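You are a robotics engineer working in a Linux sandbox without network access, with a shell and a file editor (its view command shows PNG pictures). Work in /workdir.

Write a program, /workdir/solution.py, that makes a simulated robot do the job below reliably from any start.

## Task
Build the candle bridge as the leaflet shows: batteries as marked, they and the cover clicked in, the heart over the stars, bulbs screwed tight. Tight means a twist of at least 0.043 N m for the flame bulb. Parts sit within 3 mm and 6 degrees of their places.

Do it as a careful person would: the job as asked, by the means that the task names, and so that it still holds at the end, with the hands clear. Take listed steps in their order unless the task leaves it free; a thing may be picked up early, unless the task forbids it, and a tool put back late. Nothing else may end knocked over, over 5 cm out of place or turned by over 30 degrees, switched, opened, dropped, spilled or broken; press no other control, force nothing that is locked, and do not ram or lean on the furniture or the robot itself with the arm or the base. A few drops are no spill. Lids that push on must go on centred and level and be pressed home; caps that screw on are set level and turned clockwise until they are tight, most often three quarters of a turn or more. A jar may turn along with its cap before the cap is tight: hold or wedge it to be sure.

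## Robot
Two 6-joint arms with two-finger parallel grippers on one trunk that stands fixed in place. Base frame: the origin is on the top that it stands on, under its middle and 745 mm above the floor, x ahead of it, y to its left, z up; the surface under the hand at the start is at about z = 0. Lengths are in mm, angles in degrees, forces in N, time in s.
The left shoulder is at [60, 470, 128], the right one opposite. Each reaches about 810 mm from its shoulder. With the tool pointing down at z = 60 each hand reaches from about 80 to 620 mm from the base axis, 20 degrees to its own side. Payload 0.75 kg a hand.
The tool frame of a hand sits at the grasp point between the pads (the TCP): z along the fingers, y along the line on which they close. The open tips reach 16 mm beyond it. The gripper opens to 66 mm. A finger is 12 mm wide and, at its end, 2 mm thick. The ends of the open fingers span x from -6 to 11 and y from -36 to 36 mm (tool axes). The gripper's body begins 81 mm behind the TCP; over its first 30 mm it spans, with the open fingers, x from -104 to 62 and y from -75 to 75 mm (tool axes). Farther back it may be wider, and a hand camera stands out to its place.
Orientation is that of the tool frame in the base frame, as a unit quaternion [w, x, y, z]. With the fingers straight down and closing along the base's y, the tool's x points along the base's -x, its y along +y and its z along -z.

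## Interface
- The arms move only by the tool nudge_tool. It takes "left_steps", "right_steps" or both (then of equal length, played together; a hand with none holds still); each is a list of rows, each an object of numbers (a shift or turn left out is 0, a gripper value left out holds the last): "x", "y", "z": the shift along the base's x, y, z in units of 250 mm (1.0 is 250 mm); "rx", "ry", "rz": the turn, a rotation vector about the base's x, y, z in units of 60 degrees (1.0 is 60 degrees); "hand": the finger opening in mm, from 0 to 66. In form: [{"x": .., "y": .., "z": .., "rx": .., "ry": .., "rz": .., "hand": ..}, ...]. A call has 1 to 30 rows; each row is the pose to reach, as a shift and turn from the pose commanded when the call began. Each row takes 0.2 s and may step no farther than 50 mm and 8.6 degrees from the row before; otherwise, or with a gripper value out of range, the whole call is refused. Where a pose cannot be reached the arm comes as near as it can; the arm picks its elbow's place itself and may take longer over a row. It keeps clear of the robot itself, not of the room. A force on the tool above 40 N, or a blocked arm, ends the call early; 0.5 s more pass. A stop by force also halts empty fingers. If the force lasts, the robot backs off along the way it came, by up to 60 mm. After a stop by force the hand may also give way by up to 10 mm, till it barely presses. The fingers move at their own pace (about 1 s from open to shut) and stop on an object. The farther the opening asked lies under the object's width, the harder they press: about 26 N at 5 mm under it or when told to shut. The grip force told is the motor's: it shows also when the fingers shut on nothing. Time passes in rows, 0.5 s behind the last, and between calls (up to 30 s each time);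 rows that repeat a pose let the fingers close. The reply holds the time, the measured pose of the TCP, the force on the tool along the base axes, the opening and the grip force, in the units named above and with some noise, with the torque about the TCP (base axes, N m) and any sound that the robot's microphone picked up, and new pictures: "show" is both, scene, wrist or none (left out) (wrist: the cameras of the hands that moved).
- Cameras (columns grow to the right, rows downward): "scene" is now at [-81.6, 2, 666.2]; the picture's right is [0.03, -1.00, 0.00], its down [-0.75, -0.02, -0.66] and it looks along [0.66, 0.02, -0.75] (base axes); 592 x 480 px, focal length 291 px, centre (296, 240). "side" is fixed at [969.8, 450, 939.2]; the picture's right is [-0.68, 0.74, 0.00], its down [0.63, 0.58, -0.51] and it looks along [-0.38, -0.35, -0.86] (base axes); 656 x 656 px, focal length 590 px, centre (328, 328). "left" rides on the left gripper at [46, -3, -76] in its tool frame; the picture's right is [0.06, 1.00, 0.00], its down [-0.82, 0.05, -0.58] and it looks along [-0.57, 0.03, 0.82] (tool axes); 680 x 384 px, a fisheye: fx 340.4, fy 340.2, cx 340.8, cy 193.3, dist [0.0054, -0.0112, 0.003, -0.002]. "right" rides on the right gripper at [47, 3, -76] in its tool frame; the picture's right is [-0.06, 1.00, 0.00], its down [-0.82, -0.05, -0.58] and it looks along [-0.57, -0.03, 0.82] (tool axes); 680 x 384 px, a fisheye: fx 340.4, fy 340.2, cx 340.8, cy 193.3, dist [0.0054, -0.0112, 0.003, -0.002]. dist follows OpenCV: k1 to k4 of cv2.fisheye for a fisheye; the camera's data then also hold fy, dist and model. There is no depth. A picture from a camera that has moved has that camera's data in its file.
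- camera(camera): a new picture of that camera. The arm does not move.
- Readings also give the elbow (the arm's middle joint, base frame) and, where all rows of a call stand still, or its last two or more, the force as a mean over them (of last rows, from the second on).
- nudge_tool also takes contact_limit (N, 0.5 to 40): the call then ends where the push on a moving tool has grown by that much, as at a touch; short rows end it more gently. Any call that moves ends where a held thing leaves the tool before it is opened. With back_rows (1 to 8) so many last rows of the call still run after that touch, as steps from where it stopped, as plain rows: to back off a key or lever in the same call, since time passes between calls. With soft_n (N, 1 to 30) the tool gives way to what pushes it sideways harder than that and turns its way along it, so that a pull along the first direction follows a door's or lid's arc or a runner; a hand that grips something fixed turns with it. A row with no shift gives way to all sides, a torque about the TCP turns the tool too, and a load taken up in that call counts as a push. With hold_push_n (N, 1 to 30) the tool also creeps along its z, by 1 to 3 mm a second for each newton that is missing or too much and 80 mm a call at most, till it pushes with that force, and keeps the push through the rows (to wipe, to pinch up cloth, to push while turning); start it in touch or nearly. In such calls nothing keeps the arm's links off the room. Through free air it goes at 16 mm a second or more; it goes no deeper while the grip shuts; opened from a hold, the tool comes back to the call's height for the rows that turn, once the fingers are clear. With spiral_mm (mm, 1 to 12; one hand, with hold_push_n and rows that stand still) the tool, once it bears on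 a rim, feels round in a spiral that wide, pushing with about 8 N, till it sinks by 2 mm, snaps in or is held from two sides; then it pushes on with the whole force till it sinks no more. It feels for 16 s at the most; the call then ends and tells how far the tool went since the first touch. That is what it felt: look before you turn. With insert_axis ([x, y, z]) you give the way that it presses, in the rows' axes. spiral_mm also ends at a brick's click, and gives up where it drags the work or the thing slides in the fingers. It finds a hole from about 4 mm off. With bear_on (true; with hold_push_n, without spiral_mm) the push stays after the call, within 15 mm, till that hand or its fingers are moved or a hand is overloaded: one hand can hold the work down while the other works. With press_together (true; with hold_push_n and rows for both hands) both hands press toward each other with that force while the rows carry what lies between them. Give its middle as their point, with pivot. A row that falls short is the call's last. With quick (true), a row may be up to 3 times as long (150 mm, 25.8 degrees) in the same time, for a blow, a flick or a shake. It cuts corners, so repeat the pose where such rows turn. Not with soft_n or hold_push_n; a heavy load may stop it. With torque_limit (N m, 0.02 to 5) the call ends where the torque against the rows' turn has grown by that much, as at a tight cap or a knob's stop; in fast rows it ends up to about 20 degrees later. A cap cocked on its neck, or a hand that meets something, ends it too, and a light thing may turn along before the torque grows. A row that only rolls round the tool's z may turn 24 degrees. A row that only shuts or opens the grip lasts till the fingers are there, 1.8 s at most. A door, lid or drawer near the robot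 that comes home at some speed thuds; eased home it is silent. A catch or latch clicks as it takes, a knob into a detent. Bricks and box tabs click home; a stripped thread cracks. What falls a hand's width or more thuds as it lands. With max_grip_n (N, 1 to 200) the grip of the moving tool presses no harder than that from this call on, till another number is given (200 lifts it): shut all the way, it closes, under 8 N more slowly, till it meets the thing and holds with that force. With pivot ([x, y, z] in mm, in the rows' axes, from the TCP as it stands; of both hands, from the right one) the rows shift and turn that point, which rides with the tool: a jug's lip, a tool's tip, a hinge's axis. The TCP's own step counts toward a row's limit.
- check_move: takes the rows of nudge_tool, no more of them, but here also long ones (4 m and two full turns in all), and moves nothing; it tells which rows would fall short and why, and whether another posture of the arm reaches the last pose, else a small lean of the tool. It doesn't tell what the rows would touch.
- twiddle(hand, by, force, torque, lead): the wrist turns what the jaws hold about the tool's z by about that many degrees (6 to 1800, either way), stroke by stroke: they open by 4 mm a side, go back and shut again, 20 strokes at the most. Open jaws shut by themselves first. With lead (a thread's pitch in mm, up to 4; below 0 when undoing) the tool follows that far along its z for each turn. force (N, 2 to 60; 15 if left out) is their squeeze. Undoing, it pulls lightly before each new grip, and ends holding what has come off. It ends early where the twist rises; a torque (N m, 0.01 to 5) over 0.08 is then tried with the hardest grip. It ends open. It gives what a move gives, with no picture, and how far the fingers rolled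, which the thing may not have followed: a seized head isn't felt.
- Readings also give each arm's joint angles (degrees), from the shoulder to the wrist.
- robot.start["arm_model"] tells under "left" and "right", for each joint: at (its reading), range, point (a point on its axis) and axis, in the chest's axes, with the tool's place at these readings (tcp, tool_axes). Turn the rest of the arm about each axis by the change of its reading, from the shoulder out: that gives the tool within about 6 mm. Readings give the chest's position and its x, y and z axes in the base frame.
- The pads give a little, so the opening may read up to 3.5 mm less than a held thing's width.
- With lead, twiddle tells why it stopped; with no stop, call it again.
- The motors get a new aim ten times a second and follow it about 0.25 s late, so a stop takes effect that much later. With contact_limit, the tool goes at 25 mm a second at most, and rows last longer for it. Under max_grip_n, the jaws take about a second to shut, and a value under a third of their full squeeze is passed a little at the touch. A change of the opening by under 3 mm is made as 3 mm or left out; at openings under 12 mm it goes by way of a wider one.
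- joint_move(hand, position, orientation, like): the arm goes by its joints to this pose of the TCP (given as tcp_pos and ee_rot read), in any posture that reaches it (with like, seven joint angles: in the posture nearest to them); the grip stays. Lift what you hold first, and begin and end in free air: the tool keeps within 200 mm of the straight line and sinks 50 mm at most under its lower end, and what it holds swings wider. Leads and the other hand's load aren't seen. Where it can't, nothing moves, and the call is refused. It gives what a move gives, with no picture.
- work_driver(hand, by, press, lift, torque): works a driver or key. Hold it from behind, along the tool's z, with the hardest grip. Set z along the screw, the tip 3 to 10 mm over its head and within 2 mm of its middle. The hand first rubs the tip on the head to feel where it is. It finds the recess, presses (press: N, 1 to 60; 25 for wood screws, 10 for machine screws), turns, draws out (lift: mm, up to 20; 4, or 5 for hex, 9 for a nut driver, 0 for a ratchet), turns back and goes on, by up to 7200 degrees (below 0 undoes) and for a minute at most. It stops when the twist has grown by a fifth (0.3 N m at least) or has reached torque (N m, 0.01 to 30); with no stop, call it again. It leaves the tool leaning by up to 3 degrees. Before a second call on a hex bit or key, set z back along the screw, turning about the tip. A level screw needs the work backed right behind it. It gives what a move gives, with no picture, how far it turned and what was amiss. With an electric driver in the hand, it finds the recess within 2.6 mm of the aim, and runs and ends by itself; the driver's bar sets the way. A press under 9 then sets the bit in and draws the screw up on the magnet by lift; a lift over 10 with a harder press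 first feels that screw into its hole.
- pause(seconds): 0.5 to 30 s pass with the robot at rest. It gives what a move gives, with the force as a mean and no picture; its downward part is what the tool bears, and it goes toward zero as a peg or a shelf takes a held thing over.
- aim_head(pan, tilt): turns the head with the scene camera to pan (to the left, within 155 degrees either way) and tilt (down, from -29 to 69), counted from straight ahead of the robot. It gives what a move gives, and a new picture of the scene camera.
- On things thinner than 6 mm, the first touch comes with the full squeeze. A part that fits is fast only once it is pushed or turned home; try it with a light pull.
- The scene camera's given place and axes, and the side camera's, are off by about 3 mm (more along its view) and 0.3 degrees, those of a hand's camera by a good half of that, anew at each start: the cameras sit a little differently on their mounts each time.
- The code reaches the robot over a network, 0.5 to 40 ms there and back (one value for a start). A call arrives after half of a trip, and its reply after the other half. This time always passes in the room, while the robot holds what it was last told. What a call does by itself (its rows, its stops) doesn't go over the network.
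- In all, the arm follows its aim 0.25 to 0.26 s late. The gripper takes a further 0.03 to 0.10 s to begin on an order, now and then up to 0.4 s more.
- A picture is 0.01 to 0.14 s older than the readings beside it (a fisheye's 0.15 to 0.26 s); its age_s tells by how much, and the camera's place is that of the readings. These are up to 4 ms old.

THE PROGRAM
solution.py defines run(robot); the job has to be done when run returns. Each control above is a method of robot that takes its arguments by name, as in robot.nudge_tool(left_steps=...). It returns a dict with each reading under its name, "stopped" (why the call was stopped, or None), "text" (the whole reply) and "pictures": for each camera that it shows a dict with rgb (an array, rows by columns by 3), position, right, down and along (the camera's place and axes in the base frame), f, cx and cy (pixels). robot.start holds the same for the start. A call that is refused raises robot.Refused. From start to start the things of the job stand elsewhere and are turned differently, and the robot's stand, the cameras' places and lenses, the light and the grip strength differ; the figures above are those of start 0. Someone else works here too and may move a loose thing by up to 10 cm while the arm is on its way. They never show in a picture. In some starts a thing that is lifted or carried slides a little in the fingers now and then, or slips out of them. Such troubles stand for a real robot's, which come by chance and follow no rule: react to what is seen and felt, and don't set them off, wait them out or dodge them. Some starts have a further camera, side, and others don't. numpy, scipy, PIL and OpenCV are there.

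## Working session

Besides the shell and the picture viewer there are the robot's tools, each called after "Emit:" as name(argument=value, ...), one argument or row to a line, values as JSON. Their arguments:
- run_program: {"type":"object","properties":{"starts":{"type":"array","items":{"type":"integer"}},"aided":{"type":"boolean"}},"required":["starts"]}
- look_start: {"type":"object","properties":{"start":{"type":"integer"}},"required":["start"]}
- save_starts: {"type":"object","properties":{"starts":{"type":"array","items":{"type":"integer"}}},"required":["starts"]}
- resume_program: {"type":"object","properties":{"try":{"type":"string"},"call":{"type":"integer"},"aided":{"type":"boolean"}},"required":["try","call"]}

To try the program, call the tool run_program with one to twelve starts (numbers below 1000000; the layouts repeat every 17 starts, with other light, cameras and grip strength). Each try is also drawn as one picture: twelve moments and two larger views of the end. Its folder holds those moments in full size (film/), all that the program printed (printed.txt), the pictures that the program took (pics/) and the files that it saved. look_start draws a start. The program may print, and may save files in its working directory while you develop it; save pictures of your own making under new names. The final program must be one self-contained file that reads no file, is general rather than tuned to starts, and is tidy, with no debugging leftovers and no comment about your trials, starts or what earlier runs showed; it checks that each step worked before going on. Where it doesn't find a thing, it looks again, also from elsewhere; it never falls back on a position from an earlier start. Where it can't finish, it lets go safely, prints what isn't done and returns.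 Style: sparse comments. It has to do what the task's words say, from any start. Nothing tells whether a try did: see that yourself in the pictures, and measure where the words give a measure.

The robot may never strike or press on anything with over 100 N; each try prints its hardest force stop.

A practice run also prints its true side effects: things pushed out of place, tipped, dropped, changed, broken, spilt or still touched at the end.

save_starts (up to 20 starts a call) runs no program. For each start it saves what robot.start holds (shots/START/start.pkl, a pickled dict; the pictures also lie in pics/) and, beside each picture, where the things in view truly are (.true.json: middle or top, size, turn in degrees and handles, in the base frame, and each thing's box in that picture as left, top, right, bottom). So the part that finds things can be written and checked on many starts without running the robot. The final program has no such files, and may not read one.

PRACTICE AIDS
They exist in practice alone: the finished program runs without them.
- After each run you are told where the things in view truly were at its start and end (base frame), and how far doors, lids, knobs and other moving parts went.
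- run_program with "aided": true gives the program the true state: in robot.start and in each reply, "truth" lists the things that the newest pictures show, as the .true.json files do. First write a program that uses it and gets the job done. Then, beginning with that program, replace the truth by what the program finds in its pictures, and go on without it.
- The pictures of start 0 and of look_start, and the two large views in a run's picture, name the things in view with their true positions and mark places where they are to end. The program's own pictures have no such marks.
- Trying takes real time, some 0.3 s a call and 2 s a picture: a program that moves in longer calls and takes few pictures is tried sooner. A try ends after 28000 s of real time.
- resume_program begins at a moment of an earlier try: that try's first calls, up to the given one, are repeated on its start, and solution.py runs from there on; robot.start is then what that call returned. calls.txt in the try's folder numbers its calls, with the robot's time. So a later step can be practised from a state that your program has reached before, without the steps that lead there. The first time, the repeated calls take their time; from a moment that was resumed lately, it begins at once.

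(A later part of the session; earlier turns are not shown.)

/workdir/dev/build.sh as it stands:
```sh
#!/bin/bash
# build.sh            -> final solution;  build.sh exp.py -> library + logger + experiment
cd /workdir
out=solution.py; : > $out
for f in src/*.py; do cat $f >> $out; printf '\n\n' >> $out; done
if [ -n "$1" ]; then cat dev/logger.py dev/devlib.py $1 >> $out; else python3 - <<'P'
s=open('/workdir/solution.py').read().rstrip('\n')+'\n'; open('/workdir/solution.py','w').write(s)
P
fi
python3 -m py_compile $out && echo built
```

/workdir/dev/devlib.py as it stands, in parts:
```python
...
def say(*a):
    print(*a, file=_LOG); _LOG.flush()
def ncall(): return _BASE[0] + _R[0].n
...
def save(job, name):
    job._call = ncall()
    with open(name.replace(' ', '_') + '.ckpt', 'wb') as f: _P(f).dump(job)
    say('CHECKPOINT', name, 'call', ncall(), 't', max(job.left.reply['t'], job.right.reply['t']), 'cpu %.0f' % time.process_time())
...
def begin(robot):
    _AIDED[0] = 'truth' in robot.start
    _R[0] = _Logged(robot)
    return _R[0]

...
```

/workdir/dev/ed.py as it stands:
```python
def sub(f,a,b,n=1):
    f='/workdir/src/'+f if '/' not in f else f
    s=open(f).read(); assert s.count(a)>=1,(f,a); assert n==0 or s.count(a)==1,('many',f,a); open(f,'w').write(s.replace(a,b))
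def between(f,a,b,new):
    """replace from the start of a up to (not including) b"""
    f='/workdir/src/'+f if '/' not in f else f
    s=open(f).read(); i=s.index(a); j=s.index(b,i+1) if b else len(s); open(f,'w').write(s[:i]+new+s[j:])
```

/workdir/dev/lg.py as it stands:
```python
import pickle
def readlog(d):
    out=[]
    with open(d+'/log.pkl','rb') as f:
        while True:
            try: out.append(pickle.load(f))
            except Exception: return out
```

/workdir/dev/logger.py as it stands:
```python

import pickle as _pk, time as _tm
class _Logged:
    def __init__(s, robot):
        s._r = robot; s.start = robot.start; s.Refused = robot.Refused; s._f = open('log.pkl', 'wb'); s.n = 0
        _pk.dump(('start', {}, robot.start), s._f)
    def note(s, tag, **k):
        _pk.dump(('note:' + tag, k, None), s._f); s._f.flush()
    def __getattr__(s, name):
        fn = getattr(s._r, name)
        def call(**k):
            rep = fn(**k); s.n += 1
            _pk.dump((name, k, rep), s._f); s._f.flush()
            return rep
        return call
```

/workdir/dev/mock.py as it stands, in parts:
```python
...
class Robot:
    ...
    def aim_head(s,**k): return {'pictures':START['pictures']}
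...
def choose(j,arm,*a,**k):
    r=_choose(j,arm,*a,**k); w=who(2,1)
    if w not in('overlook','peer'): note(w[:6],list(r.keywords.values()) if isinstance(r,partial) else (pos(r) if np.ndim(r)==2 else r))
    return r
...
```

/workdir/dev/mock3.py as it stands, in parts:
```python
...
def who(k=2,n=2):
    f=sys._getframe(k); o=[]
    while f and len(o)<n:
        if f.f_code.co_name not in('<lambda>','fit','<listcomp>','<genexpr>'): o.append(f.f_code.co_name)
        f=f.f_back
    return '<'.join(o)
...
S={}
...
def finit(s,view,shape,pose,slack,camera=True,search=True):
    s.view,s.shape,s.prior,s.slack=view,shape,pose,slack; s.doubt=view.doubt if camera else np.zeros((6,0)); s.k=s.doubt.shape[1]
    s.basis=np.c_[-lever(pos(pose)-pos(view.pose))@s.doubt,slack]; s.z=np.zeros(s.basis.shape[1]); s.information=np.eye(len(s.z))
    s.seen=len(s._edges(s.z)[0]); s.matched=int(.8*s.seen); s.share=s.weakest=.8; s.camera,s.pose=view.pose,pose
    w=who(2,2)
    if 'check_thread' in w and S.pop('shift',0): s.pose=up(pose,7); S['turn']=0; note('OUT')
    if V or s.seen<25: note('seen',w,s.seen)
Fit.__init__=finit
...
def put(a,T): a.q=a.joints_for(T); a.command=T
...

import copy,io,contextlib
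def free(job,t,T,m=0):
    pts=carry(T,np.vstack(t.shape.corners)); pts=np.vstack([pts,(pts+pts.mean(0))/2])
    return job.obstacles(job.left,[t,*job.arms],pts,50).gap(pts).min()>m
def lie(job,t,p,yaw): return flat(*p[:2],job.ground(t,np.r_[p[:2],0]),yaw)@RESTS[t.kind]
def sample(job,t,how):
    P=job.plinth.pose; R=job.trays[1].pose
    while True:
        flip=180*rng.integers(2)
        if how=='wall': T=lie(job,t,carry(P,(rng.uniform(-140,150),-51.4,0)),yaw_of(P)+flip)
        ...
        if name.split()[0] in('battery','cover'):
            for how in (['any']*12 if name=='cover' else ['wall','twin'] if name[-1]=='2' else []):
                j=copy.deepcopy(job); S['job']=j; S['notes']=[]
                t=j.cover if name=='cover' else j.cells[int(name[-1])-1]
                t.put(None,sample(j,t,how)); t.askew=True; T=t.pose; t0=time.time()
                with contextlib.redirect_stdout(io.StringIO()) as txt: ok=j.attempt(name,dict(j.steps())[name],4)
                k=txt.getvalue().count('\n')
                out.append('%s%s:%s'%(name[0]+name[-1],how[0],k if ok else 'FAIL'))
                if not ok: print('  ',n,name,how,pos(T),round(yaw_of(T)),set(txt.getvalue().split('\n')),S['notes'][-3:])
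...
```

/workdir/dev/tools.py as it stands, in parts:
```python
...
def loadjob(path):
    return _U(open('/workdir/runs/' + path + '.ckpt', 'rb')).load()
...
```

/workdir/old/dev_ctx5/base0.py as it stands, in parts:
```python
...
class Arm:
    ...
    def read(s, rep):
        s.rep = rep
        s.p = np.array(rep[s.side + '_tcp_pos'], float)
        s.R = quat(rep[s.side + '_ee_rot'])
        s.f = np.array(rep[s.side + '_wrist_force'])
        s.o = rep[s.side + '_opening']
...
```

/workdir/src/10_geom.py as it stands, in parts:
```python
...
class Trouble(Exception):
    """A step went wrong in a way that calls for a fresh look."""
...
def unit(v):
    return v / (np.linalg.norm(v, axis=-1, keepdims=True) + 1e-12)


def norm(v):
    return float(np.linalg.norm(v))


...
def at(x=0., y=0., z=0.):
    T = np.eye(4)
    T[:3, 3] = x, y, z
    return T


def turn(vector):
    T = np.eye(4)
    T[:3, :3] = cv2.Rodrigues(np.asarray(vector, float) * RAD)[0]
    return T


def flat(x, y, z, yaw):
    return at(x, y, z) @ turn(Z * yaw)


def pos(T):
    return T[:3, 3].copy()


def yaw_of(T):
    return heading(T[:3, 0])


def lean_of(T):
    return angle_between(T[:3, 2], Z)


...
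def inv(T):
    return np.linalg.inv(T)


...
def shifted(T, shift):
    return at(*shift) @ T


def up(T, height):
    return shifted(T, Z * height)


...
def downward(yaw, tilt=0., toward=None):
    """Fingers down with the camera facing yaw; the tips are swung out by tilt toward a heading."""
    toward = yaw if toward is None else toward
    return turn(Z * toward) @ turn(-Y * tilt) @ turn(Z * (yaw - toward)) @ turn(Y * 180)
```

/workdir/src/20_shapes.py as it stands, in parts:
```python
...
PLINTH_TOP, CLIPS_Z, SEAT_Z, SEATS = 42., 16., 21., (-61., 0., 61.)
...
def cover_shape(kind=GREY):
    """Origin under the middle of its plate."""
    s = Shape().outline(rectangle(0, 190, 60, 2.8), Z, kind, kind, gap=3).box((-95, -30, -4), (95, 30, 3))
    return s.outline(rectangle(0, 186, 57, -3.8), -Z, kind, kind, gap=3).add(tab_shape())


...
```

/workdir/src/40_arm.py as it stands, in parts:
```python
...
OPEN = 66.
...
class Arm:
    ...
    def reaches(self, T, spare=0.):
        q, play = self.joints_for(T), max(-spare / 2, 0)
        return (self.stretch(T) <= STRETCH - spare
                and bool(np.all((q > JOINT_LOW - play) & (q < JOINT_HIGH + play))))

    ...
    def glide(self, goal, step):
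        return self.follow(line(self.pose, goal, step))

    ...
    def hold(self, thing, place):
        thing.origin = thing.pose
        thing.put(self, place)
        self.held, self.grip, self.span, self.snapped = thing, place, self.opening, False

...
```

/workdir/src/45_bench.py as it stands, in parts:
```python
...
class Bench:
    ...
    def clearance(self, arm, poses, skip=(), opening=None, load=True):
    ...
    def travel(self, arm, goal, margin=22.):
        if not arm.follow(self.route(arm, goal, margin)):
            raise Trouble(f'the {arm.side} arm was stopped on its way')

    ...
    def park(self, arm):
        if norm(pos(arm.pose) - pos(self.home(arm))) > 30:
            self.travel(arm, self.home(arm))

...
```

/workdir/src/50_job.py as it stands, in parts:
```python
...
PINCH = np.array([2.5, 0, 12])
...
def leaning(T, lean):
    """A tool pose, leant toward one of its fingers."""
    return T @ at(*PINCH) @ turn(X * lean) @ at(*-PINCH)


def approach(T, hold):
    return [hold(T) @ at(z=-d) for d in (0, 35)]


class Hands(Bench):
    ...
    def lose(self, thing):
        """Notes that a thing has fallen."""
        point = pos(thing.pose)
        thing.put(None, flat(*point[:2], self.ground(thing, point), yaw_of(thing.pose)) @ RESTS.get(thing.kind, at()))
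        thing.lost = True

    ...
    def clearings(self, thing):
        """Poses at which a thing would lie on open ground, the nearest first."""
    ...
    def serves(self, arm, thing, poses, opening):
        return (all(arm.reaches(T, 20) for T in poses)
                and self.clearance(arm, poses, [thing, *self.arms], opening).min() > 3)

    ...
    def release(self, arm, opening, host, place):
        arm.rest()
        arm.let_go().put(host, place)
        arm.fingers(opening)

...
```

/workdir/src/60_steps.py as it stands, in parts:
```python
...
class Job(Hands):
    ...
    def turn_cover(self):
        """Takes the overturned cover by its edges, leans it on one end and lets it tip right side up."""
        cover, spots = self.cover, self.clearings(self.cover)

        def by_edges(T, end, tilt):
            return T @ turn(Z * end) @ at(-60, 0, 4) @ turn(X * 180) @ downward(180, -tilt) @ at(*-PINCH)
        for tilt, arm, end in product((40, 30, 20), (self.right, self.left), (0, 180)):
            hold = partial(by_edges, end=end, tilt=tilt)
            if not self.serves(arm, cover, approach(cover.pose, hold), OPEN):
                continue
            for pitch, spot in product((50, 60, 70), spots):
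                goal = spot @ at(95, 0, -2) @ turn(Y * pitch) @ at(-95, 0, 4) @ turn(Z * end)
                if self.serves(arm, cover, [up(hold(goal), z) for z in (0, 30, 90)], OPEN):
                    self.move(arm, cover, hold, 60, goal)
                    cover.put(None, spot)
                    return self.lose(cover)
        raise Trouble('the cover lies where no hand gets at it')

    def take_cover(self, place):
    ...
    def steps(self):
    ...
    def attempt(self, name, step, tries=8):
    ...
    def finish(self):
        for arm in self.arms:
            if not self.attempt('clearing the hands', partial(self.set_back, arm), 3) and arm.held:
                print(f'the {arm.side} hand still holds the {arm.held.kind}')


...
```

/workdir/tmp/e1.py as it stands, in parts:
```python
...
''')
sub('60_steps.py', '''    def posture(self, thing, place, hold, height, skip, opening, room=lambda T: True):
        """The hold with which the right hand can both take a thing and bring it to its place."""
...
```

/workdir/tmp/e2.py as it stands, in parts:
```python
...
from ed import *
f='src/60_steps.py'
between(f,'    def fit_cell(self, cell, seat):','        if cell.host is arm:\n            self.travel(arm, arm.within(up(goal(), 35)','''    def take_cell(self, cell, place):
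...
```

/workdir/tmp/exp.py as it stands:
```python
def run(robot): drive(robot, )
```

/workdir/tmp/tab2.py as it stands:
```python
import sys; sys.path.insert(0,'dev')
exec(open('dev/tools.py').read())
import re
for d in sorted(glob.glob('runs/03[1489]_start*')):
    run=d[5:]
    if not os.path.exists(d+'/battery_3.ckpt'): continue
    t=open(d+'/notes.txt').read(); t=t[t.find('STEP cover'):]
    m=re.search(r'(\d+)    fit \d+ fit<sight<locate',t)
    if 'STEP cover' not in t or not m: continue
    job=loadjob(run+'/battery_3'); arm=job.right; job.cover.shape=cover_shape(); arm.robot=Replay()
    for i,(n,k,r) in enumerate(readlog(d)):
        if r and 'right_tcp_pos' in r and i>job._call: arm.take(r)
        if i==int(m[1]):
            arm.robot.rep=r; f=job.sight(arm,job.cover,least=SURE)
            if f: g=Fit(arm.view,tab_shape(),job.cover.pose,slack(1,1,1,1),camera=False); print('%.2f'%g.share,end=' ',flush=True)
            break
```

```bash
cd /workdir; sed -i 's/job.cover.shape=cover_shape();/job.cover.shape=cover_shape(); job.cover.askew=False;/' tmp/tab2.py; python3 - <<'E'
s=open('dev/mock3.py').read()
s=s.replace("    w=who(2,2)\n    if 'check_thread'","    w=who(2,2)\n    if w.startswith('take_cover') and S.get('over'): s.share=0\n    if 'check_thread'")
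s=s.replace("['any']*12 if name=='cover' else ['wall','twin'] if name[-1]=='2' else []","['any']*10 if name=='cover' else []")
s=s.replace("t.put(None,sample(j,t,how)); t.askew=True;","t.put(None,up(sample(j,t,how),13)); t.askew=True; S['over']=1;")
s=s.replace("import copy,io,contextlib","""import copy,io,contextlib
_move=Hands.move
def move(j,arm,t,hold,width,goal):
    if width==60: S['info']='%s%d/%d'%(arm.side[0],hold.keywords['tilt'],lean_of(goal)); S['over']=0
    _move(j,arm,t,hold,width,goal)
Hands.move=move
def search(j,arm,t):
    if t.kind!='plinth': t.put(None,t.pose); t.askew=True
Hands.search=search""")
s=s.replace("out.append('%s%s:%s'%(name[0]+name[-1],how[0],k if ok else 'FAIL'))","out.append('%s:%s(%.0fs)'%(S.pop('info','-'),k if ok else 'FAIL',time.time()-t0))\n                if '-n' in sys.argv: print(S['notes'])")
open('dev/mock4.py','w').write(s)
E
(python3 tmp/tab2.py > tmp/m1.txt 2>&1 & timeout 500 python3 dev/mock4.py 0,6,10 > tmp/m2.txt 2>&1; wait); cat tmp/m1.txt; echo; cut -c1-330 tmp/m2.txt
```

```text
0.64 0.68 0.81 0.76 0.78 0.67 0.71 0.81 0.69 0.67 0.76 0.69 0.62 0.71 0.47 0.56 0.57 0.57 0.71 0.45 0.61 0.56 0.61 0.59 0.86 0.57 0.57 0.53 0.52 0.81 0.55 0.71 0.67 0.53 0.72 0.50 0.71 0.62 0.76 
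   0 cover any [ 468. -279.   21.] -165 {'', 'cover: the cover lies where no hand gets at it'} []
   0 cover any [ 498. -177.   21.] -119 {'', 'cover: the cover lies where no hand gets at it'} []
   0 cover any [423. -95.  17.] -113 {'', 'cover: the cover lies where no hand gets at it'} []
   0 cover any [385. -68.  17.] -100 {'', 'cover: the cover lies where no hand gets at it'} []
   0 cover any [ 445. -174.   21.] 129 {'', 'cover: the cover lies where no hand gets at it'} ['seen take_cover<fit_cover 21']
   0 cover any [472. -47.  17.] 141 {'', 'cover: the cover lies where no hand gets at it'} []
   0 cover any [ 475. -172.   21.] 54 {'', 'cover: the cover lies where no hand gets at it'} []
   0 cover any [ 482. -229.   21.] 72 {'', 'cover: the cover lies where no hand gets at it'} []
   0 cover any [425.  -5.  17.] 166 {'', 'cover: the cover lies where no hand gets at it'} []
   0 cover any [ 523. -323.   21.] -101 {'', 'cover: the cover lies where no hand gets at it'} []
0 -:FAIL(5s) -:FAIL(5s) -:FAIL(5s) -:FAIL(6s) -:FAIL(4s) -:FAIL(3s) -:FAIL(4s) -:FAIL(4s) -:FAIL(2s) -:FAIL(8s)
   6 cover any [ 452. -205.   21.] -149 {'', 'cover: the cover lies where no hand gets at it'} []
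   6 cover any [ 479. -141.   21.] -166 {'', 'cover: the cover lies where no hand gets at it'} []
   6 cover any [ 470. -181.   21.] -43 {'', 'cover: the cover lies where no hand gets at it'} []
   6 cover any [459. -76.  17.] -4 {'', 'cover: the cover lies where no hand gets at it'} []
   6 cover any [ 488. -143.   21.] -110 {'', 'cover: the cover lies where no hand gets at it'} []
   6 cover any [ 546. -212.   21.] -148 {'', 'cover: the cover lies where no hand gets at it'} []
6 -:FAIL(4s) -:FAIL(3s) -:FAIL(4s) r40/50:1(3s) -:FAIL(4s) l40/50:1(3s) -:FAIL(4s) r20/50:1(3s) -:FAIL(5s) r40/50:1(3s)
   10 cover any [ 394. -104.   17.] 54 {'', 'cover: the cover lies where no hand gets at it'} []
   10 cover any [ 498. -180.   21.] -117 {'', 'cover: the cover lies where no hand gets at it'} []
   10 cover any [384. -51.  17.] -59 {'', 'cover: the cover lies where no hand gets at it'} []
   10 cover any [ 468. -136.   21.] 66 {'', 'cover: the cover lies where no hand gets at it'} []
   10 cover any [ 453. -106.   17.] -139 {'', 'cover: the cover lies where no hand gets at it'} []
   10 cover any [403.  41.  17.] 154 {'', 'cover: the cover lies where no hand gets at it'} []
10 r40/50:1(5s) -:FAIL(3s) -:FAIL(5s) r40/50:1(4s) r40/50:1(5s) -:FAIL(4s) -:FAIL(3s) -:FAIL(3s) -:FAIL(2s) r20/50:1(4s)
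```

```bash
cd /workdir; cat > tmp/fl.py <<'E'
import sys; sys.path.insert(0,'dev')
exec(open('dev/tools.py').read())
import collections
for run in ('039_start85','039_start76'):
    job=loadjob(run+'/battery_3'); cover=job.cover; cover.shape=cover_shape()
    cover.put(None,flat(470,-50,17,30)@turn(X*180)); spots=job.clearings(cover); print(len(spots))
    def by_edges(T,end,tilt,spin=180): return T@turn(Z*end)@at(-60,0,4)@turn(X*180)@downward(spin,-tilt if spin else tilt)@at(*-PINCH)
    for arm in job.arms:
      for spin in (180,0):
        for tilt in (40,30,20):
            o=[]
            for pitch in (50,60,70,80):
                c=collections.Counter()
                for spot in spots[::3]:
                    goal=spot@at(95,0,-2)@turn(Y*pitch)@at(-95,0,4)
                    P=[up(by_edges(goal,0,tilt,spin),z) for z in (0,30,90)]
                    if not all(arm.reaches(T,20) for T in P): c['reach']+=1
                    elif job.clearance(arm,P,[cover,*job.arms],66).min()<3: c['clear']+=1
                    else: c['ok']+=1
                o.append('%d:%d/%d'%(pitch,c['ok'],c['clear']))
            g=[]
            for yaw in range(0,360,30):
                P=approach(flat(470,-50,17,yaw)@turn(X*180),partial(by_edges,end=0,tilt=tilt,spin=spin))
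                g.append('r' if not all(arm.reaches(T,20) for T in P) else 'c' if job.clearance(arm,P,[cover,*job.arms],66).min()<3 else '+')
            print(arm.side,spin,tilt,o,''.join(g))
E
python3 tmp/fl.py
```

```text
302
left 180 40 ['50:40/1', '60:39/0', '70:35/0', '80:23/0'] crrrrrrrr+cc
left 180 30 ['50:38/2', '60:39/0', '70:39/0', '80:29/0'] crrrrrrrr++c
left 180 20 ['50:8/29', '60:38/1', '70:39/0', '80:35/0'] rrrrrrrrr+r+
left 0 40 ['50:31/11', '60:39/0', '70:35/0', '80:23/0'] crrrrrrrr+cc
left 0 30 ['50:0/42', '60:33/6', '70:39/0', '80:30/0'] rrrrrrrrr+++
left 0 20 ['50:0/39', '60:35/5', '70:38/1', '80:35/0'] rrrrrrrrr+++
right 180 40 ['50:24/2', '60:19/0', '70:10/0', '80:3/0'] cc+++rrrrrrr
right 180 30 ['50:20/5', '60:22/1', '70:13/0', '80:9/0'] cc+++rrrrrrr
right 180 20 ['50:14/9', '60:21/2', '70:17/0', '80:10/0'] ++++rrrrrrrr
right 0 40 ['50:19/7', '60:20/0', '70:11/0', '80:3/0'] cc+++rrrrrrr
right 0 30 ['50:0/26', '60:20/4', '70:13/0', '80:9/0'] +++++rrrrrrr
right 0 20 ['50:0/24', '60:22/2', '70:18/0', '80:11/0'] ++++rrrrrrrr
354
left 180 40 ['50:44/2', '60:47/0', '70:41/0', '80:30/0'] crrrrrrrr+cc
left 180 30 ['50:36/6', '60:45/0', '70:44/0', '80:38/0'] +rrrrrrrr+++
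left 180 20 ['50:14/27', '60:42/2', '70:44/0', '80:42/0'] rrrrrrrrr+++
left 0 40 ['50:37/11', '60:47/0', '70:42/0', '80:32/0'] crrrrrrrr++c
left 0 30 ['50:0/48', '60:42/5', '70:44/0', '80:38/0'] rrrrrrrrr+++
left 0 20 ['50:0/45', '60:40/7', '70:45/1', '80:43/0'] rrrrrrrrr+++
right 180 40 ['50:30/3', '60:25/1', '70:15/0', '80:4/0'] cccccrrrrrrr
right 180 30 ['50:29/4', '60:27/2', '70:19/0', '80:11/0'] +ccccrrrrrrr
right 180 20 ['50:11/17', '60:27/2', '70:22/0', '80:14/0'] +ccccrrrrrrr
right 0 40 ['50:24/11', '60:26/1', '70:16/0', '80:5/0'] cccccrrrrrrr
right 0 30 ['50:0/35', '60:23/6', '70:19/0', '80:11/0'] +ccccrrrrrrr
right 0 20 ['50:0/28', '60:26/5', '70:23/0', '80:14/0'] ++c+crrrrrrr
```

```bash
cd /workdir; python3 - <<'E'
import sys; sys.path.insert(0,'dev')
from ed import sub
sub('60_steps.py','''        def by_edges(T, end, tilt):
            return T @ turn(Z * end) @ at(-60, 0, 4) @ turn(X * 180) @ downward(180, -tilt) @ at(*-PINCH)
        for tilt, arm, end in product((40, 30, 20), (self.right, self.left), (0, 180)):
            hold = partial(by_edges, end=end, tilt=tilt)
''','''        def by_edges(T, end, tilt, lean):
            return leaning(T @ turn(Z * end) @ at(-60, 0, 4) @ turn(X * 180) @ downward(180, -tilt) @ at(*-PINCH), lean)
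        for lean, tilt, arm, end in product((0, 10, -10, 20, -20), range(40, -1, -10), self.arms, (0, 180)):
            hold = partial(by_edges, end=end, tilt=tilt, lean=lean)
''')
E
sed -i "s|'%s%d/%d'%(arm.side\[0\],hold.keywords\['tilt'\],lean_of(goal))|'%s%d,%d/%d'%(arm.side[0],hold.keywords['tilt'],hold.keywords['lean'],lean_of(goal))|" dev/mock4.py
(timeout 500 python3 dev/mock4.py 0,3 > tmp/m1.txt 2>&1 & timeout 500 python3 dev/mock4.py 6,10 > tmp/m2.txt 2>&1; wait); cat tmp/m1.txt tmp/m2.txt | cut -c1-230
```

```text
   0 cover any [385. -68.  17.] -100 {'', 'cover: the cover lies where no hand gets at it'} []
   0 cover any [425.  -5.  17.] 166 {'', 'cover: the cover lies where no hand gets at it'} []
0 r10,0/60:1(7s) r0,-10/60:1(7s) l40,10/50:1(5s) -:FAIL(5s) r10,0/60:1(4s) l10,0/60:1(8s) r10,0/60:1(6s) r0,0/70:1(6s) -:FAIL(3s) r10,0/60:1(5s)
   3 cover any [436. -32.  17.] 19 {'', 'cover: the cover lies where no hand gets at it'} []
3 r0,0/70:1(5s) r30,0/50:1(4s) l40,0/50:2(7s) l40,0/50:2(7s) r10,0/60:1(5s) r10,10/60:1(6s) r40,0/50:1(6s) -:FAIL(3s) r10,0/60:1(4s) r30,0/50:1(4s)
   6 cover any [ 479. -141.   21.] -166 {'', 'cover: the cover lies where no hand gets at it'} []
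   6 cover any [ 546. -212.   21.] -148 {'', 'cover: the cover lies where no hand gets at it'} []
6 r0,0/70:1(4s) -:FAIL(4s) r0,0/70:1(6s) r40,0/50:1(3s) r10,0/60:1(4s) l40,0/50:1(3s) r0,0/70:1(8s) r20,0/50:1(4s) -:FAIL(6s) r40,0/50:1(3s)
   10 cover any [403.  41.  17.] 154 {'', 'cover: the cover lies where no hand gets at it'} []
10 r40,0/50:1(5s) r0,0/70:1(5s) r0,10/60:1(5s) r40,0/50:1(4s) r40,0/50:1(5s) r10,0/60:1(6s) r10,0/60:1(6s) r40,10/50:1(4s) -:FAIL(3s) r20,0/50:1(4s)
```

```bash
cd /workdir; python3 - <<'E'
import sys; sys.path.insert(0,'dev')
from ed import sub,between
s=open('src/60_steps.py').read()
a=s.index('        def by_edges(T, end, tilt, lean):'); b=s.index("        raise Trouble('the cover lies where no hand gets at it')")
s=s[:a]+'''        def by_edges(T, end, tilt, lean):
            return leaning(T @ turn(Z * end) @ at(-60, 0, 5) @ turn(X * 180) @ downward(180, -tilt) @ at(*-PINCH), lean)
        holds = [partial(by_edges, end=end, tilt=tilt, lean=lean)
                 for lean, tilt, end in product((0, 8, -8), range(40, -11, -5), (0, 180))]
        for arm in sorted(self.arms, key=lambda arm: norm(pos(arm.base) - pos(cover.pose))):
            try:
                hold = self.choose(arm, holds, partial(approach, cover.pose), [cover, *self.arms], OPEN)
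            except OutOfReach:
                continue
            for pitch, spot in product((50, 60, 70, 78), spots):
                goal = spot @ at(95, 0, -2) @ turn(Y * pitch) @ at(-95, 0, 4) @ turn(Z * hold.keywords['end'])
                if self.serves(arm, cover, [up(hold(goal), z) for z in (0, 30, 90)], OPEN):
                    self.move(arm, cover, hold, 60, goal)
                    cover.put(None, spot)
                    return self.lose(cover)
'''+s[b:]
open('src/60_steps.py','w').write(s)
E
(timeout 500 python3 dev/mock4.py 0,3 > tmp/m1.txt 2>&1 & timeout 500 python3 dev/mock4.py 6,10 > tmp/m2.txt 2>&1; wait); cat tmp/m1.txt tmp/m2.txt | cut -c1-230; cat tmp/expB.py
```

```text
   0 cover any [385. -68.  17.] -100 {'cover: the cover lies where no hand gets at it', ''} []
   0 cover any [ 482. -229.   21.] 72 {'cover: no clear way for the right arm', ''} ['turn_c [180, 5, 0]']
0 r10,8/60:1(7s) r-5,0/70:1(7s) r-5,0/70:1(4s) -:FAIL(7s) r0,0/70:1(5s) r0,8/70:1(6s) r10,0/60:1(7s) r5,0/60:FAIL(10s) r-5,-8/70:1(5s) r15,0/50:1(6s)
3 r0,0/70:1(5s) r35,0/50:1(5s) r-10,0/70:1(5s) r0,0/70:1(7s) r15,0/50:1(6s) r-5,0/70:1(8s) r40,0/50:1(8s) r-10,-8/70:1(5s) r15,0/50:1(4s) r30,0/50:1(5s)
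6 r5,0/60:1(3s) r-10,0/78:1(4s) r5,0/60:1(5s) r40,0/50:1(3s) r0,0/70:1(4s) r-10,0/78:1(4s) r-5,0/70:1(4s) r0,0/70:1(4s) r-10,0/78:1(6s) l-10,8/70:1(6s)
10 r40,0/50:1(5s) r0,0/70:1(5s) r-5,0/70:1(7s) r40,0/50:1(6s) r40,0/50:1(5s) r0,0/70:1(7s) r10,0/60:1(7s) r-10,0/70:1(5s) l-10,0/70:1(7s) r10,0/60:1(5s)
def run(robot):
    B = [(2, .3), (2, .43), (2, .55), (2, .62), (2, .7), (2, .8)]
    drops(robot, {'battery 1': B + [None] * 2, 'battery 2': B + [None] * 2, 'battery 3': B, 'cover': [(3, .3), (3, .5), (3, .65), (3, .8)]}, until='cover')
```

```bash
cd /workdir; cat > tmp/expC.py <<'E'
def overturn(job, rng):
    arm, cover = job.right, job.cover
    spots = job.clearings(cover); spots = [spots[i] for i in rng.permutation(len(spots))]
    for pitch, spot, end in product((68, 78), spots, (0, 180)):
        goal = spot @ at(95, 0, -2) @ turn(Y * pitch) @ at(-95, 0, 2) @ turn(X * 180) @ turn(Z * end)
        T = goal @ inv(cover.place); back = -unit(T[:3, 2] * (1, 1, 0))
        P = [up(T, z) for z in (0, 30, 90)] + [shifted(T, back * 115)]
        if job.serves(arm, cover, P, 40):
            try: job.travel(arm, up(T, 30))
            except Trouble: continue
            arm.glide(T, 5.); job.release(arm, 40, None, goal); arm.glide(P[-1], 14.)
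            say(ncall(), 'DEVFLIP', pitch, pos(spot), yaw_of(spot)); cover.put(None, spot); job.lose(cover)
            arm.glide(up(arm.pose, 90), 20.); job.park(arm)
            return True
def run(robot):
    rng = np.random.default_rng(int(robot.start['pictures']['left']['rgb'].sum()) % 100000)
    robot = begin(robot); job = Job(robot); res = []
    def take():
        if job.cover.host is None: job.take_cover(at(z=PLINTH_TOP))
    try:
        with _ctx.redirect_stdout(_LOG):
            for name, step in job.steps():
                if name == 'markings': break
                say('STEP', name); job.attempt(name, step)
            job.park(job.left); job.attempt('take', take)
            for k in range(2):
                if not overturn(job, rng): res.append('no flip'); break
                r = robot.aim_head(pan=0., tilt=48.); say('TRUTH', [(t['centre'], t['yaw'], t['tilt']) for t in r.get('truth', []) if 'cover' in t['name']])
                save(job, 'flip%d' % k); say('STEP cover', k)
                ok = job.attempt('cover', take if k == 0 else job.fit_cover, 5); res.append(ok)
                if not ok: break
            job.finish()
    except Exception:
        say(_tb.format_exc()); print(_tb.format_exc()[-300:])
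    say('RESULT', res); print(res)
E
dev/build.sh tmp/expC.py
```

```text
built
```

Emit:
run_program(
  starts=[0,1,2,3],
  aided=true,
)

```text
start 0: the program ran to its end; ended at 172 s after 90 calls; force stops 0; side effects: none; picture: runs/042_start0/film.png
truly, at the start (base frame, mm): candle plinth middle [472.0, 70.0, 21.0], turned 94.0 degrees; stepped arch middle [475.0, -346.0, 101.0], turned -179.0 degrees; drip ring middle [590.0, 308.0, 10.0], turned 90.0 degrees; candle sleeve middle [590.0, 383.0, 37.0], turned 90.0 degrees; drip ring middle [526.0, 308.0, 10.0], turned 90.0 degrees; candle sleeve middle [526.0, 383.0, 37.0], turned 90.0 degrees; drip ring middle [462.0, 309.0, 10.0], turned 90.0 degrees; candle sleeve middle [462.0, 384.0, 37.0], turned 90.0 degrees; drip ring middle [398.0, 309.0, 10.0], turned 90.0 degrees; candle sleeve middle [398.0, 384.0, 37.0], turned 90.0 degrees; drip ring middle [334.0, 309.0, 10.0], turned 90.0 degrees; candle sleeve middle [334.0, 384.0, 37.0], turned 90.0 degrees; blue battery middle [589.0, -185.0, 17.0], turned 91.0 degrees; blue battery middle [519.0, -185.0, 17.0], turned 91.0 degrees; blue battery middle [449.0, -186.0, 17.0], turned 91.0 degrees; battery cover middle [474.0, -269.0, 15.0], turned -179.0 degrees
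truly, at the end (base frame, mm): candle plinth middle [324.0, 50.0, 21.0], turned 86.0 degrees; stepped arch middle [475.0, -346.0, 101.0], turned -179.0 degrees; drip ring middle [590.0, 308.0, 10.0], turned 90.0 degrees; candle sleeve middle [590.0, 383.0, 37.0], turned 90.0 degrees; drip ring middle [526.0, 308.0, 10.0], turned 90.0 degrees; candle sleeve middle [526.0, 383.0, 37.0], turned 90.0 degrees; drip ring middle [462.0, 309.0, 10.0], turned 90.0 degrees; candle sleeve middle [462.0, 384.0, 37.0], turned 90.0 degrees; drip ring middle [398.0, 309.0, 10.0], turned 90.0 degrees; candle sleeve middle [398.0, 384.0, 37.0], turned 90.0 degrees; drip ring middle [334.0, 309.0, 10.0], turned 90.0 degrees; candle sleeve middle [334.0, 384.0, 37.0], turned 90.0 degrees; blue battery middle [589.0, -185.0, 17.0], turned 91.0 degrees; blue battery middle [519.0, -185.0, 17.0], turned 91.0 degrees; blue battery middle [449.0, -186.0, 17.0], turned 91.0 degrees; battery cover middle [484.0, -263.0, 15.0], turned 180.0 degrees
['no flip']

start 1: the program ran to its end; ended at 111 s after 64 calls; force stops 0; side effects: none; picture: runs/042_start1/film.png
truly, at the start (base frame, mm): candle plinth middle [429.0, 76.0, 21.0], turned 103.0 degrees; stepped arch middle [487.0, -345.0, 101.0], turned -178.0 degrees; drip ring middle [598.0, 320.0, 10.0], turned 90.0 degrees; candle sleeve middle [598.0, 395.0, 37.0], turned 90.0 degrees; drip ring middle [534.0, 320.0, 10.0], turned 90.0 degrees; candle sleeve middle [534.0, 395.0, 37.0], turned 90.0 degrees; drip ring middle [470.0, 320.0, 10.0], turned 90.0 degrees; candle sleeve middle [470.0, 395.0, 37.0], turned 90.0 degrees; drip ring middle [406.0, 320.0, 10.0], turned 90.0 degrees; candle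 sleeve middle [406.0, 395.0, 37.0], turned 90.0 degrees; drip ring middle [342.0, 320.0, 10.0], turned 90.0 degrees; candle sleeve middle [342.0, 395.0, 37.0], turned 90.0 degrees; blue battery middle [597.0, -180.0, 17.0], turned 92.0 degrees; blue battery middle [527.0, -183.0, 17.0], turned 92.0 degrees; blue battery middle [457.0, -186.0, 17.0], turned 92.0 degrees; battery cover middle [484.0, -268.0, 15.0], turned -178.0 degrees
truly, at the end (base frame, mm): candle plinth middle [328.0, 64.0, 21.0], turned 90.0 degrees; stepped arch middle [487.0, -344.0, 101.0], turned -178.0 degrees; drip ring middle [598.0, 320.0, 10.0], turned 90.0 degrees; candle sleeve middle [598.0, 395.0, 37.0], turned 90.0 degrees; drip ring middle [534.0, 320.0, 10.0], turned 90.0 degrees; candle sleeve middle [534.0, 395.0, 37.0], turned 90.0 degrees; drip ring middle [470.0, 320.0, 10.0], turned 90.0 degrees; candle sleeve middle [470.0, 395.0, 37.0], turned 90.0 degrees; drip ring middle [406.0, 320.0, 10.0], turned 90.0 degrees; candle sleeve middle [406.0, 395.0, 37.0], turned 90.0 degrees; drip ring middle [342.0, 320.0, 10.0], turned 90.0 degrees; candle sleeve middle [342.0, 395.0, 37.0], turned 90.0 degrees; blue battery middle [597.0, -180.0, 17.0], turned 92.0 degrees; blue battery middle [527.0, -183.0, 17.0], turned 92.0 degrees; blue battery middle [457.0, -186.0, 17.0], turned 92.0 degrees; battery cover middle [491.0, -264.0, 15.0], turned -179.0 degrees
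['no flip']

start 2: the program ran to its end; ended at 116 s after 69 calls; force stops 0; side effects: none; picture: runs/042_start2/film.png
truly, at the start (base frame, mm): candle plinth middle [479.0, 62.0, 21.0], turned 93.0 degrees; stepped arch middle [478.0, -337.0, 101.0], turned -180.0 degrees; drip ring middle [598.0, 320.0, 10.0], turned 90.0 degrees; candle sleeve middle [598.0, 395.0, 37.0], turned 90.0 degrees; drip ring middle [534.0, 320.0, 10.0], turned 90.0 degrees; candle sleeve middle [534.0, 395.0, 37.0], turned 90.0 degrees; drip ring middle [470.0, 320.0, 10.0], turned 90.0 degrees; candle sleeve middle [470.0, 395.0, 37.0], turned 90.0 degrees; drip ring middle [406.0, 320.0, 10.0], turned 90.0 degrees; candle sleeve middle [406.0, 395.0, 37.0], turned 90.0 degrees; drip ring middle [342.0, 320.0, 10.0], turned 90.0 degrees; candle sleeve middle [342.0, 395.0, 37.0], turned 90.0 degrees; blue battery middle [594.0, -177.0, 17.0], turned 90.0 degrees; blue battery middle [524.0, -177.0, 17.0], turned 90.0 degrees; blue battery middle [454.0, -177.0, 17.0], turned 90.0 degrees; battery cover middle [478.0, -260.0, 15.0], turned -180.0 degrees
truly, at the end (base frame, mm): candle plinth middle [328.0, 50.0, 21.0], turned 89.0 degrees; stepped arch middle [478.0, -337.0, 101.0], turned -180.0 degrees; drip ring middle [598.0, 320.0, 10.0], turned 90.0 degrees; candle sleeve middle [598.0, 395.0, 37.0], turned 90.0 degrees; drip ring middle [534.0, 320.0, 10.0], turned 90.0 degrees; candle sleeve middle [534.0, 395.0, 37.0], turned 90.0 degrees; drip ring middle [470.0, 320.0, 10.0], turned 90.0 degrees; candle sleeve middle [470.0, 395.0, 37.0], turned 90.0 degrees; drip ring middle [406.0, 320.0, 10.0], turned 90.0 degrees; candle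 sleeve middle [406.0, 395.0, 37.0], turned 90.0 degrees; drip ring middle [342.0, 320.0, 10.0], turned 90.0 degrees; candle sleeve middle [342.0, 395.0, 37.0], turned 90.0 degrees; blue battery middle [594.0, -177.0, 17.0], turned 90.0 degrees; blue battery middle [524.0, -177.0, 17.0], turned 90.0 degrees; blue battery middle [454.0, -177.0, 17.0], turned 90.0 degrees; battery cover middle [485.0, -252.0, 15.0], turned 179.0 degrees
['no flip']

start 3: the program ran to its end; ended at 179 s after 99 calls; force stops 0; side effects: none; picture: runs/042_start3/film.png
truly, at the start (base frame, mm): candle plinth middle [484.0, 70.0, 21.0], turned 92.0 degrees; stepped arch middle [477.0, -339.0, 101.0], turned -178.0 degrees; drip ring middle [613.0, 328.0, 10.0], turned 91.0 degrees; candle sleeve middle [611.0, 403.0, 37.0], turned 91.0 degrees; drip ring middle [549.0, 327.0, 10.0], turned 91.0 degrees; candle sleeve middle [547.0, 402.0, 37.0], turned 91.0 degrees; drip ring middle [485.0, 326.0, 10.0], turned 91.0 degrees; candle sleeve middle [483.0, 400.0, 37.0], turned 91.0 degrees; drip ring middle [421.0, 324.0, 10.0], turned 91.0 degrees; candle sleeve middle [419.0, 399.0, 37.0], turned 91.0 degrees; drip ring middle [357.0, 323.0, 10.0], turned 91.0 degrees; candle sleeve middle [355.0, 398.0, 37.0], turned 91.0 degrees; blue battery middle [587.0, -174.0, 17.0], turned 92.0 degrees; blue battery middle [517.0, -177.0, 17.0], turned 92.0 degrees; blue battery middle [447.0, -180.0, 17.0], turned 92.0 degrees; battery cover middle [474.0, -262.0, 15.0], turned -178.0 degrees
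truly, at the end (base frame, mm): candle plinth middle [320.0, 62.0, 21.0], turned 87.0 degrees; stepped arch middle [479.0, -338.0, 101.0], turned -178.0 degrees; drip ring middle [613.0, 328.0, 10.0], turned 91.0 degrees; candle sleeve middle [611.0, 403.0, 37.0], turned 91.0 degrees; drip ring middle [549.0, 327.0, 10.0], turned 91.0 degrees; candle sleeve middle [547.0, 402.0, 37.0], turned 91.0 degrees; drip ring middle [485.0, 326.0, 10.0], turned 91.0 degrees; candle sleeve middle [483.0, 400.0, 37.0], turned 91.0 degrees; drip ring middle [421.0, 324.0, 10.0], turned 91.0 degrees; candle sleeve middle [419.0, 399.0, 37.0], turned 91.0 degrees; drip ring middle [357.0, 323.0, 10.0], turned 91.0 degrees; candle sleeve middle [355.0, 398.0, 37.0], turned 91.0 degrees; blue battery middle [587.0, -174.0, 17.0], turned 92.0 degrees; blue battery middle [517.0, -177.0, 17.0], turned 92.0 degrees; blue battery middle [447.0, -180.0, 17.0], turned 92.0 degrees; battery cover middle [487.0, -252.0, 15.0], turned -174.0 degrees
['no flip']
```

```bash
cd /workdir; ls; ls old | tail -20; cat tmp/expC.py; wc -l src/*; diff -r old/src_041 src
```

```text
__pycache__
dev
old
pics
runs
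shots
solution.py
src
start0
tmp
dev_ctx5
solution_041.py
src_031
src_032
src_033
src_034
src_038
src_039
src_041
src_ctx4
src_ctx6
src_ctx7
def overturn(job, rng):
    arm, cover = job.right, job.cover
    spots = job.clearings(cover); spots = [spots[i] for i in rng.permutation(len(spots))]
    for pitch, spot, end in product((68, 78), spots, (0, 180)):
        goal = spot @ at(95, 0, -2) @ turn(Y * pitch) @ at(-95, 0, 2) @ turn(X * 180) @ turn(Z * end)
        T = goal @ inv(cover.place); back = -unit(T[:3, 2] * (1, 1, 0))
        P = [up(T, z) for z in (0, 30, 90)] + [shifted(T, back * 115)]
        if job.serves(arm, cover, P, 40):
            try: job.travel(arm, up(T, 30))
            except Trouble: continue
            arm.glide(T, 5.); job.release(arm, 40, None, goal); arm.glide(P[-1], 14.)
            say(ncall(), 'DEVFLIP', pitch, pos(spot), yaw_of(spot)); cover.put(None, spot); job.lose(cover)
            arm.glide(up(arm.pose, 90), 20.); job.park(arm)
            return True
def run(robot):
    rng = np.random.default_rng(int(robot.start['pictures']['left']['rgb'].sum()) % 100000)
    robot = begin(robot); job = Job(robot); res = []
    def take():
        if job.cover.host is None: job.take_cover(at(z=PLINTH_TOP))
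    try:
        with _ctx.redirect_stdout(_LOG):
            for name, step in job.steps():
                if name == 'markings': break
                say('STEP', name); job.attempt(name, step)
            job.park(job.left); job.attempt('take', take)
            for k in range(2):
                if not overturn(job, rng): res.append('no flip'); break
                r = robot.aim_head(pan=0., tilt=48.); say('TRUTH', [(t['centre'], t['yaw'], t['tilt']) for t in r.get('truth', []) if 'cover' in t['name']])
                save(job, 'flip%d' % k); say('STEP cover', k)
                ok = job.attempt('cover', take if k == 0 else job.fit_cover, 5); res.append(ok)
                if not ok: break
            job.finish()
    except Exception:
        say(_tb.format_exc()); print(_tb.format_exc()[-300:])
    say('RESULT', res); print(res)
   127 src/10_geom.py
   287 src/20_shapes.py
   210 src/30_view.py
    63 src/35_find.py
   313 src/40_arm.py
   160 src/45_bench.py
   296 src/50_job.py
   712 src/60_steps.py
  2168 total
diff -r old/src_041/20_shapes.py src/20_shapes.py
206a207,210
> def tab_shape():
>     return Shape().block((-17.5, -5.4, 3), (17.5, 5.4, 16.5), ANY, gap=3)
> 
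> 
210c214
<     return s.block((-17.5, -5.4, 3), (17.5, 5.4, 16.5), ANY, gap=3)
---
>     return s.outline(rectangle(0, 186, 57, -3.8), -Z, kind, kind, gap=3).add(tab_shape())
diff -r old/src_041/40_arm.py src/40_arm.py
93c93
<         self.span, self.snapped = 0., False
---
>         self.span, self.snapped, self.relaying = 0., False, False
303c303
<         self.send([self.command] * 3, opening, **options)
---
>         self.send([self.command] * 3, min(opening, OPEN), **options)
311c311
<         thing, self.held = self.held, None
---
>         thing, self.held, self.relaying = self.held, None, False
diff -r old/src_041/50_job.py src/50_job.py
20a21,24
> def approach(T, hold):
>     return [hold(T) @ at(z=-d) for d in (0, 35)]
> 
> 
164a169,180
>     def serves(self, arm, thing, poses, opening):
>         return (all(arm.reaches(T, 20) for T in poses)
>                 and self.clearance(arm, poses, [thing, *self.arms], opening).min() > 3)
> 
>     def move(self, arm, thing, hold, width, goal):
>         self.park(self.other(arm))
>         self.locate(arm, thing, arm.bearing(pos(thing.pose)))
>         self.grasp(arm, thing, hold, width + 9, width, 35, 15)
>         thing.origin, arm.relaying = goal, True
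>         arm.go(up(arm.pose, 30), 10.)
>         self.set_back(arm)
> 
171,177d186
< 
<         def passes(T, hold):
<             return [hold(T) @ at(z=-d) for d in (0, 35)]
< 
<         def serves(arm, poses, opening):
<             return (all(arm.reaches(T, 20) for T in poses)
<                     and self.clearance(arm, poses, [thing, *self.arms], opening).min() > 3)
180c189
<         spots = ([spot for spot in spots if serves(taker, passes(spot, hold), 48)]
---
>         spots = ([spot for spot in spots if self.serves(taker, thing, approach(spot, hold), 48)]
190c199
<                 grip = self.choose(arm, options, partial(passes, thing.pose), [*skip, *self.arms], width + 9, 45)
---
>                 grip = self.choose(arm, options, partial(approach, thing.pose), [*skip, *self.arms], width + 9, 45)
194,201c203,204
<                 if serves(arm, passes(spot, grip), width + 12):
<                     self.park(self.other(arm))
<                     self.locate(arm, thing, arm.bearing(pos(thing.pose)))
<                     self.grasp(arm, thing, grip, width + 9, width, 35, 15)
<                     arm.go(up(arm.pose, 30), 10.)
<                     thing.origin = up(spot, -1)
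<                     self.set_back(arm)
<                     return
---
>                 if self.serves(arm, thing, approach(spot, grip), width + 12):
>                     return self.move(arm, thing, grip, width, up(spot, -1))
277a281,282
>             if arm.relaying:
>                 self.set_back(arm)
diff -r old/src_041/60_steps.py src/60_steps.py
313a314,334
>     def turn_cover(self):
>         """Takes the overturned cover by its edges, leans it on one end and lets it tip right side up."""
>         cover, spots = self.cover, self.clearings(self.cover)
> 
>         def by_edges(T, end, tilt, lean):
>             return leaning(T @ turn(Z * end) @ at(-60, 0, 5) @ turn(X * 180) @ downward(180, -tilt) @ at(*-PINCH), lean)
>         holds = [partial(by_edges, end=end, tilt=tilt, lean=lean)
>                  for lean, tilt, end in product((0, 8, -8), range(40, -11, -5), (0, 180))]
>         for arm in sorted(self.arms, key=lambda arm: norm(pos(arm.base) - pos(cover.pose))):
>             try:
>                 hold = self.choose(arm, holds, partial(approach, cover.pose), [cover, *self.arms], OPEN)
>             except OutOfReach:
>                 continue
>             for pitch, spot in product((50, 60, 70, 78), spots):
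>                 goal = spot @ at(95, 0, -2) @ turn(Y * pitch) @ at(-95, 0, 4) @ turn(Z * hold.keywords['end'])
>                 if self.serves(arm, cover, [up(hold(goal), z) for z in (0, 30, 90)], OPEN):
>                     self.move(arm, cover, hold, 60, goal)
>                     cover.put(None, spot)
>                     return self.lose(cover)
>         raise Trouble('the cover lies where no hand gets at it')
> 
324a346,351
>             if cover.askew and lean_of(cover.pose) < 90:
>                 if Fit(arm.view, tab_shape(), cover.pose, slack(1, 1, 1, 1), camera=False).share < .2:
>                     cover.put(None, cover.pose @ at(z=-1) @ turn(X * 180))
>             if lean_of(cover.pose) > 90:
>                 self.turn_cover()
>                 raise Trouble('the cover lay upside down')
```

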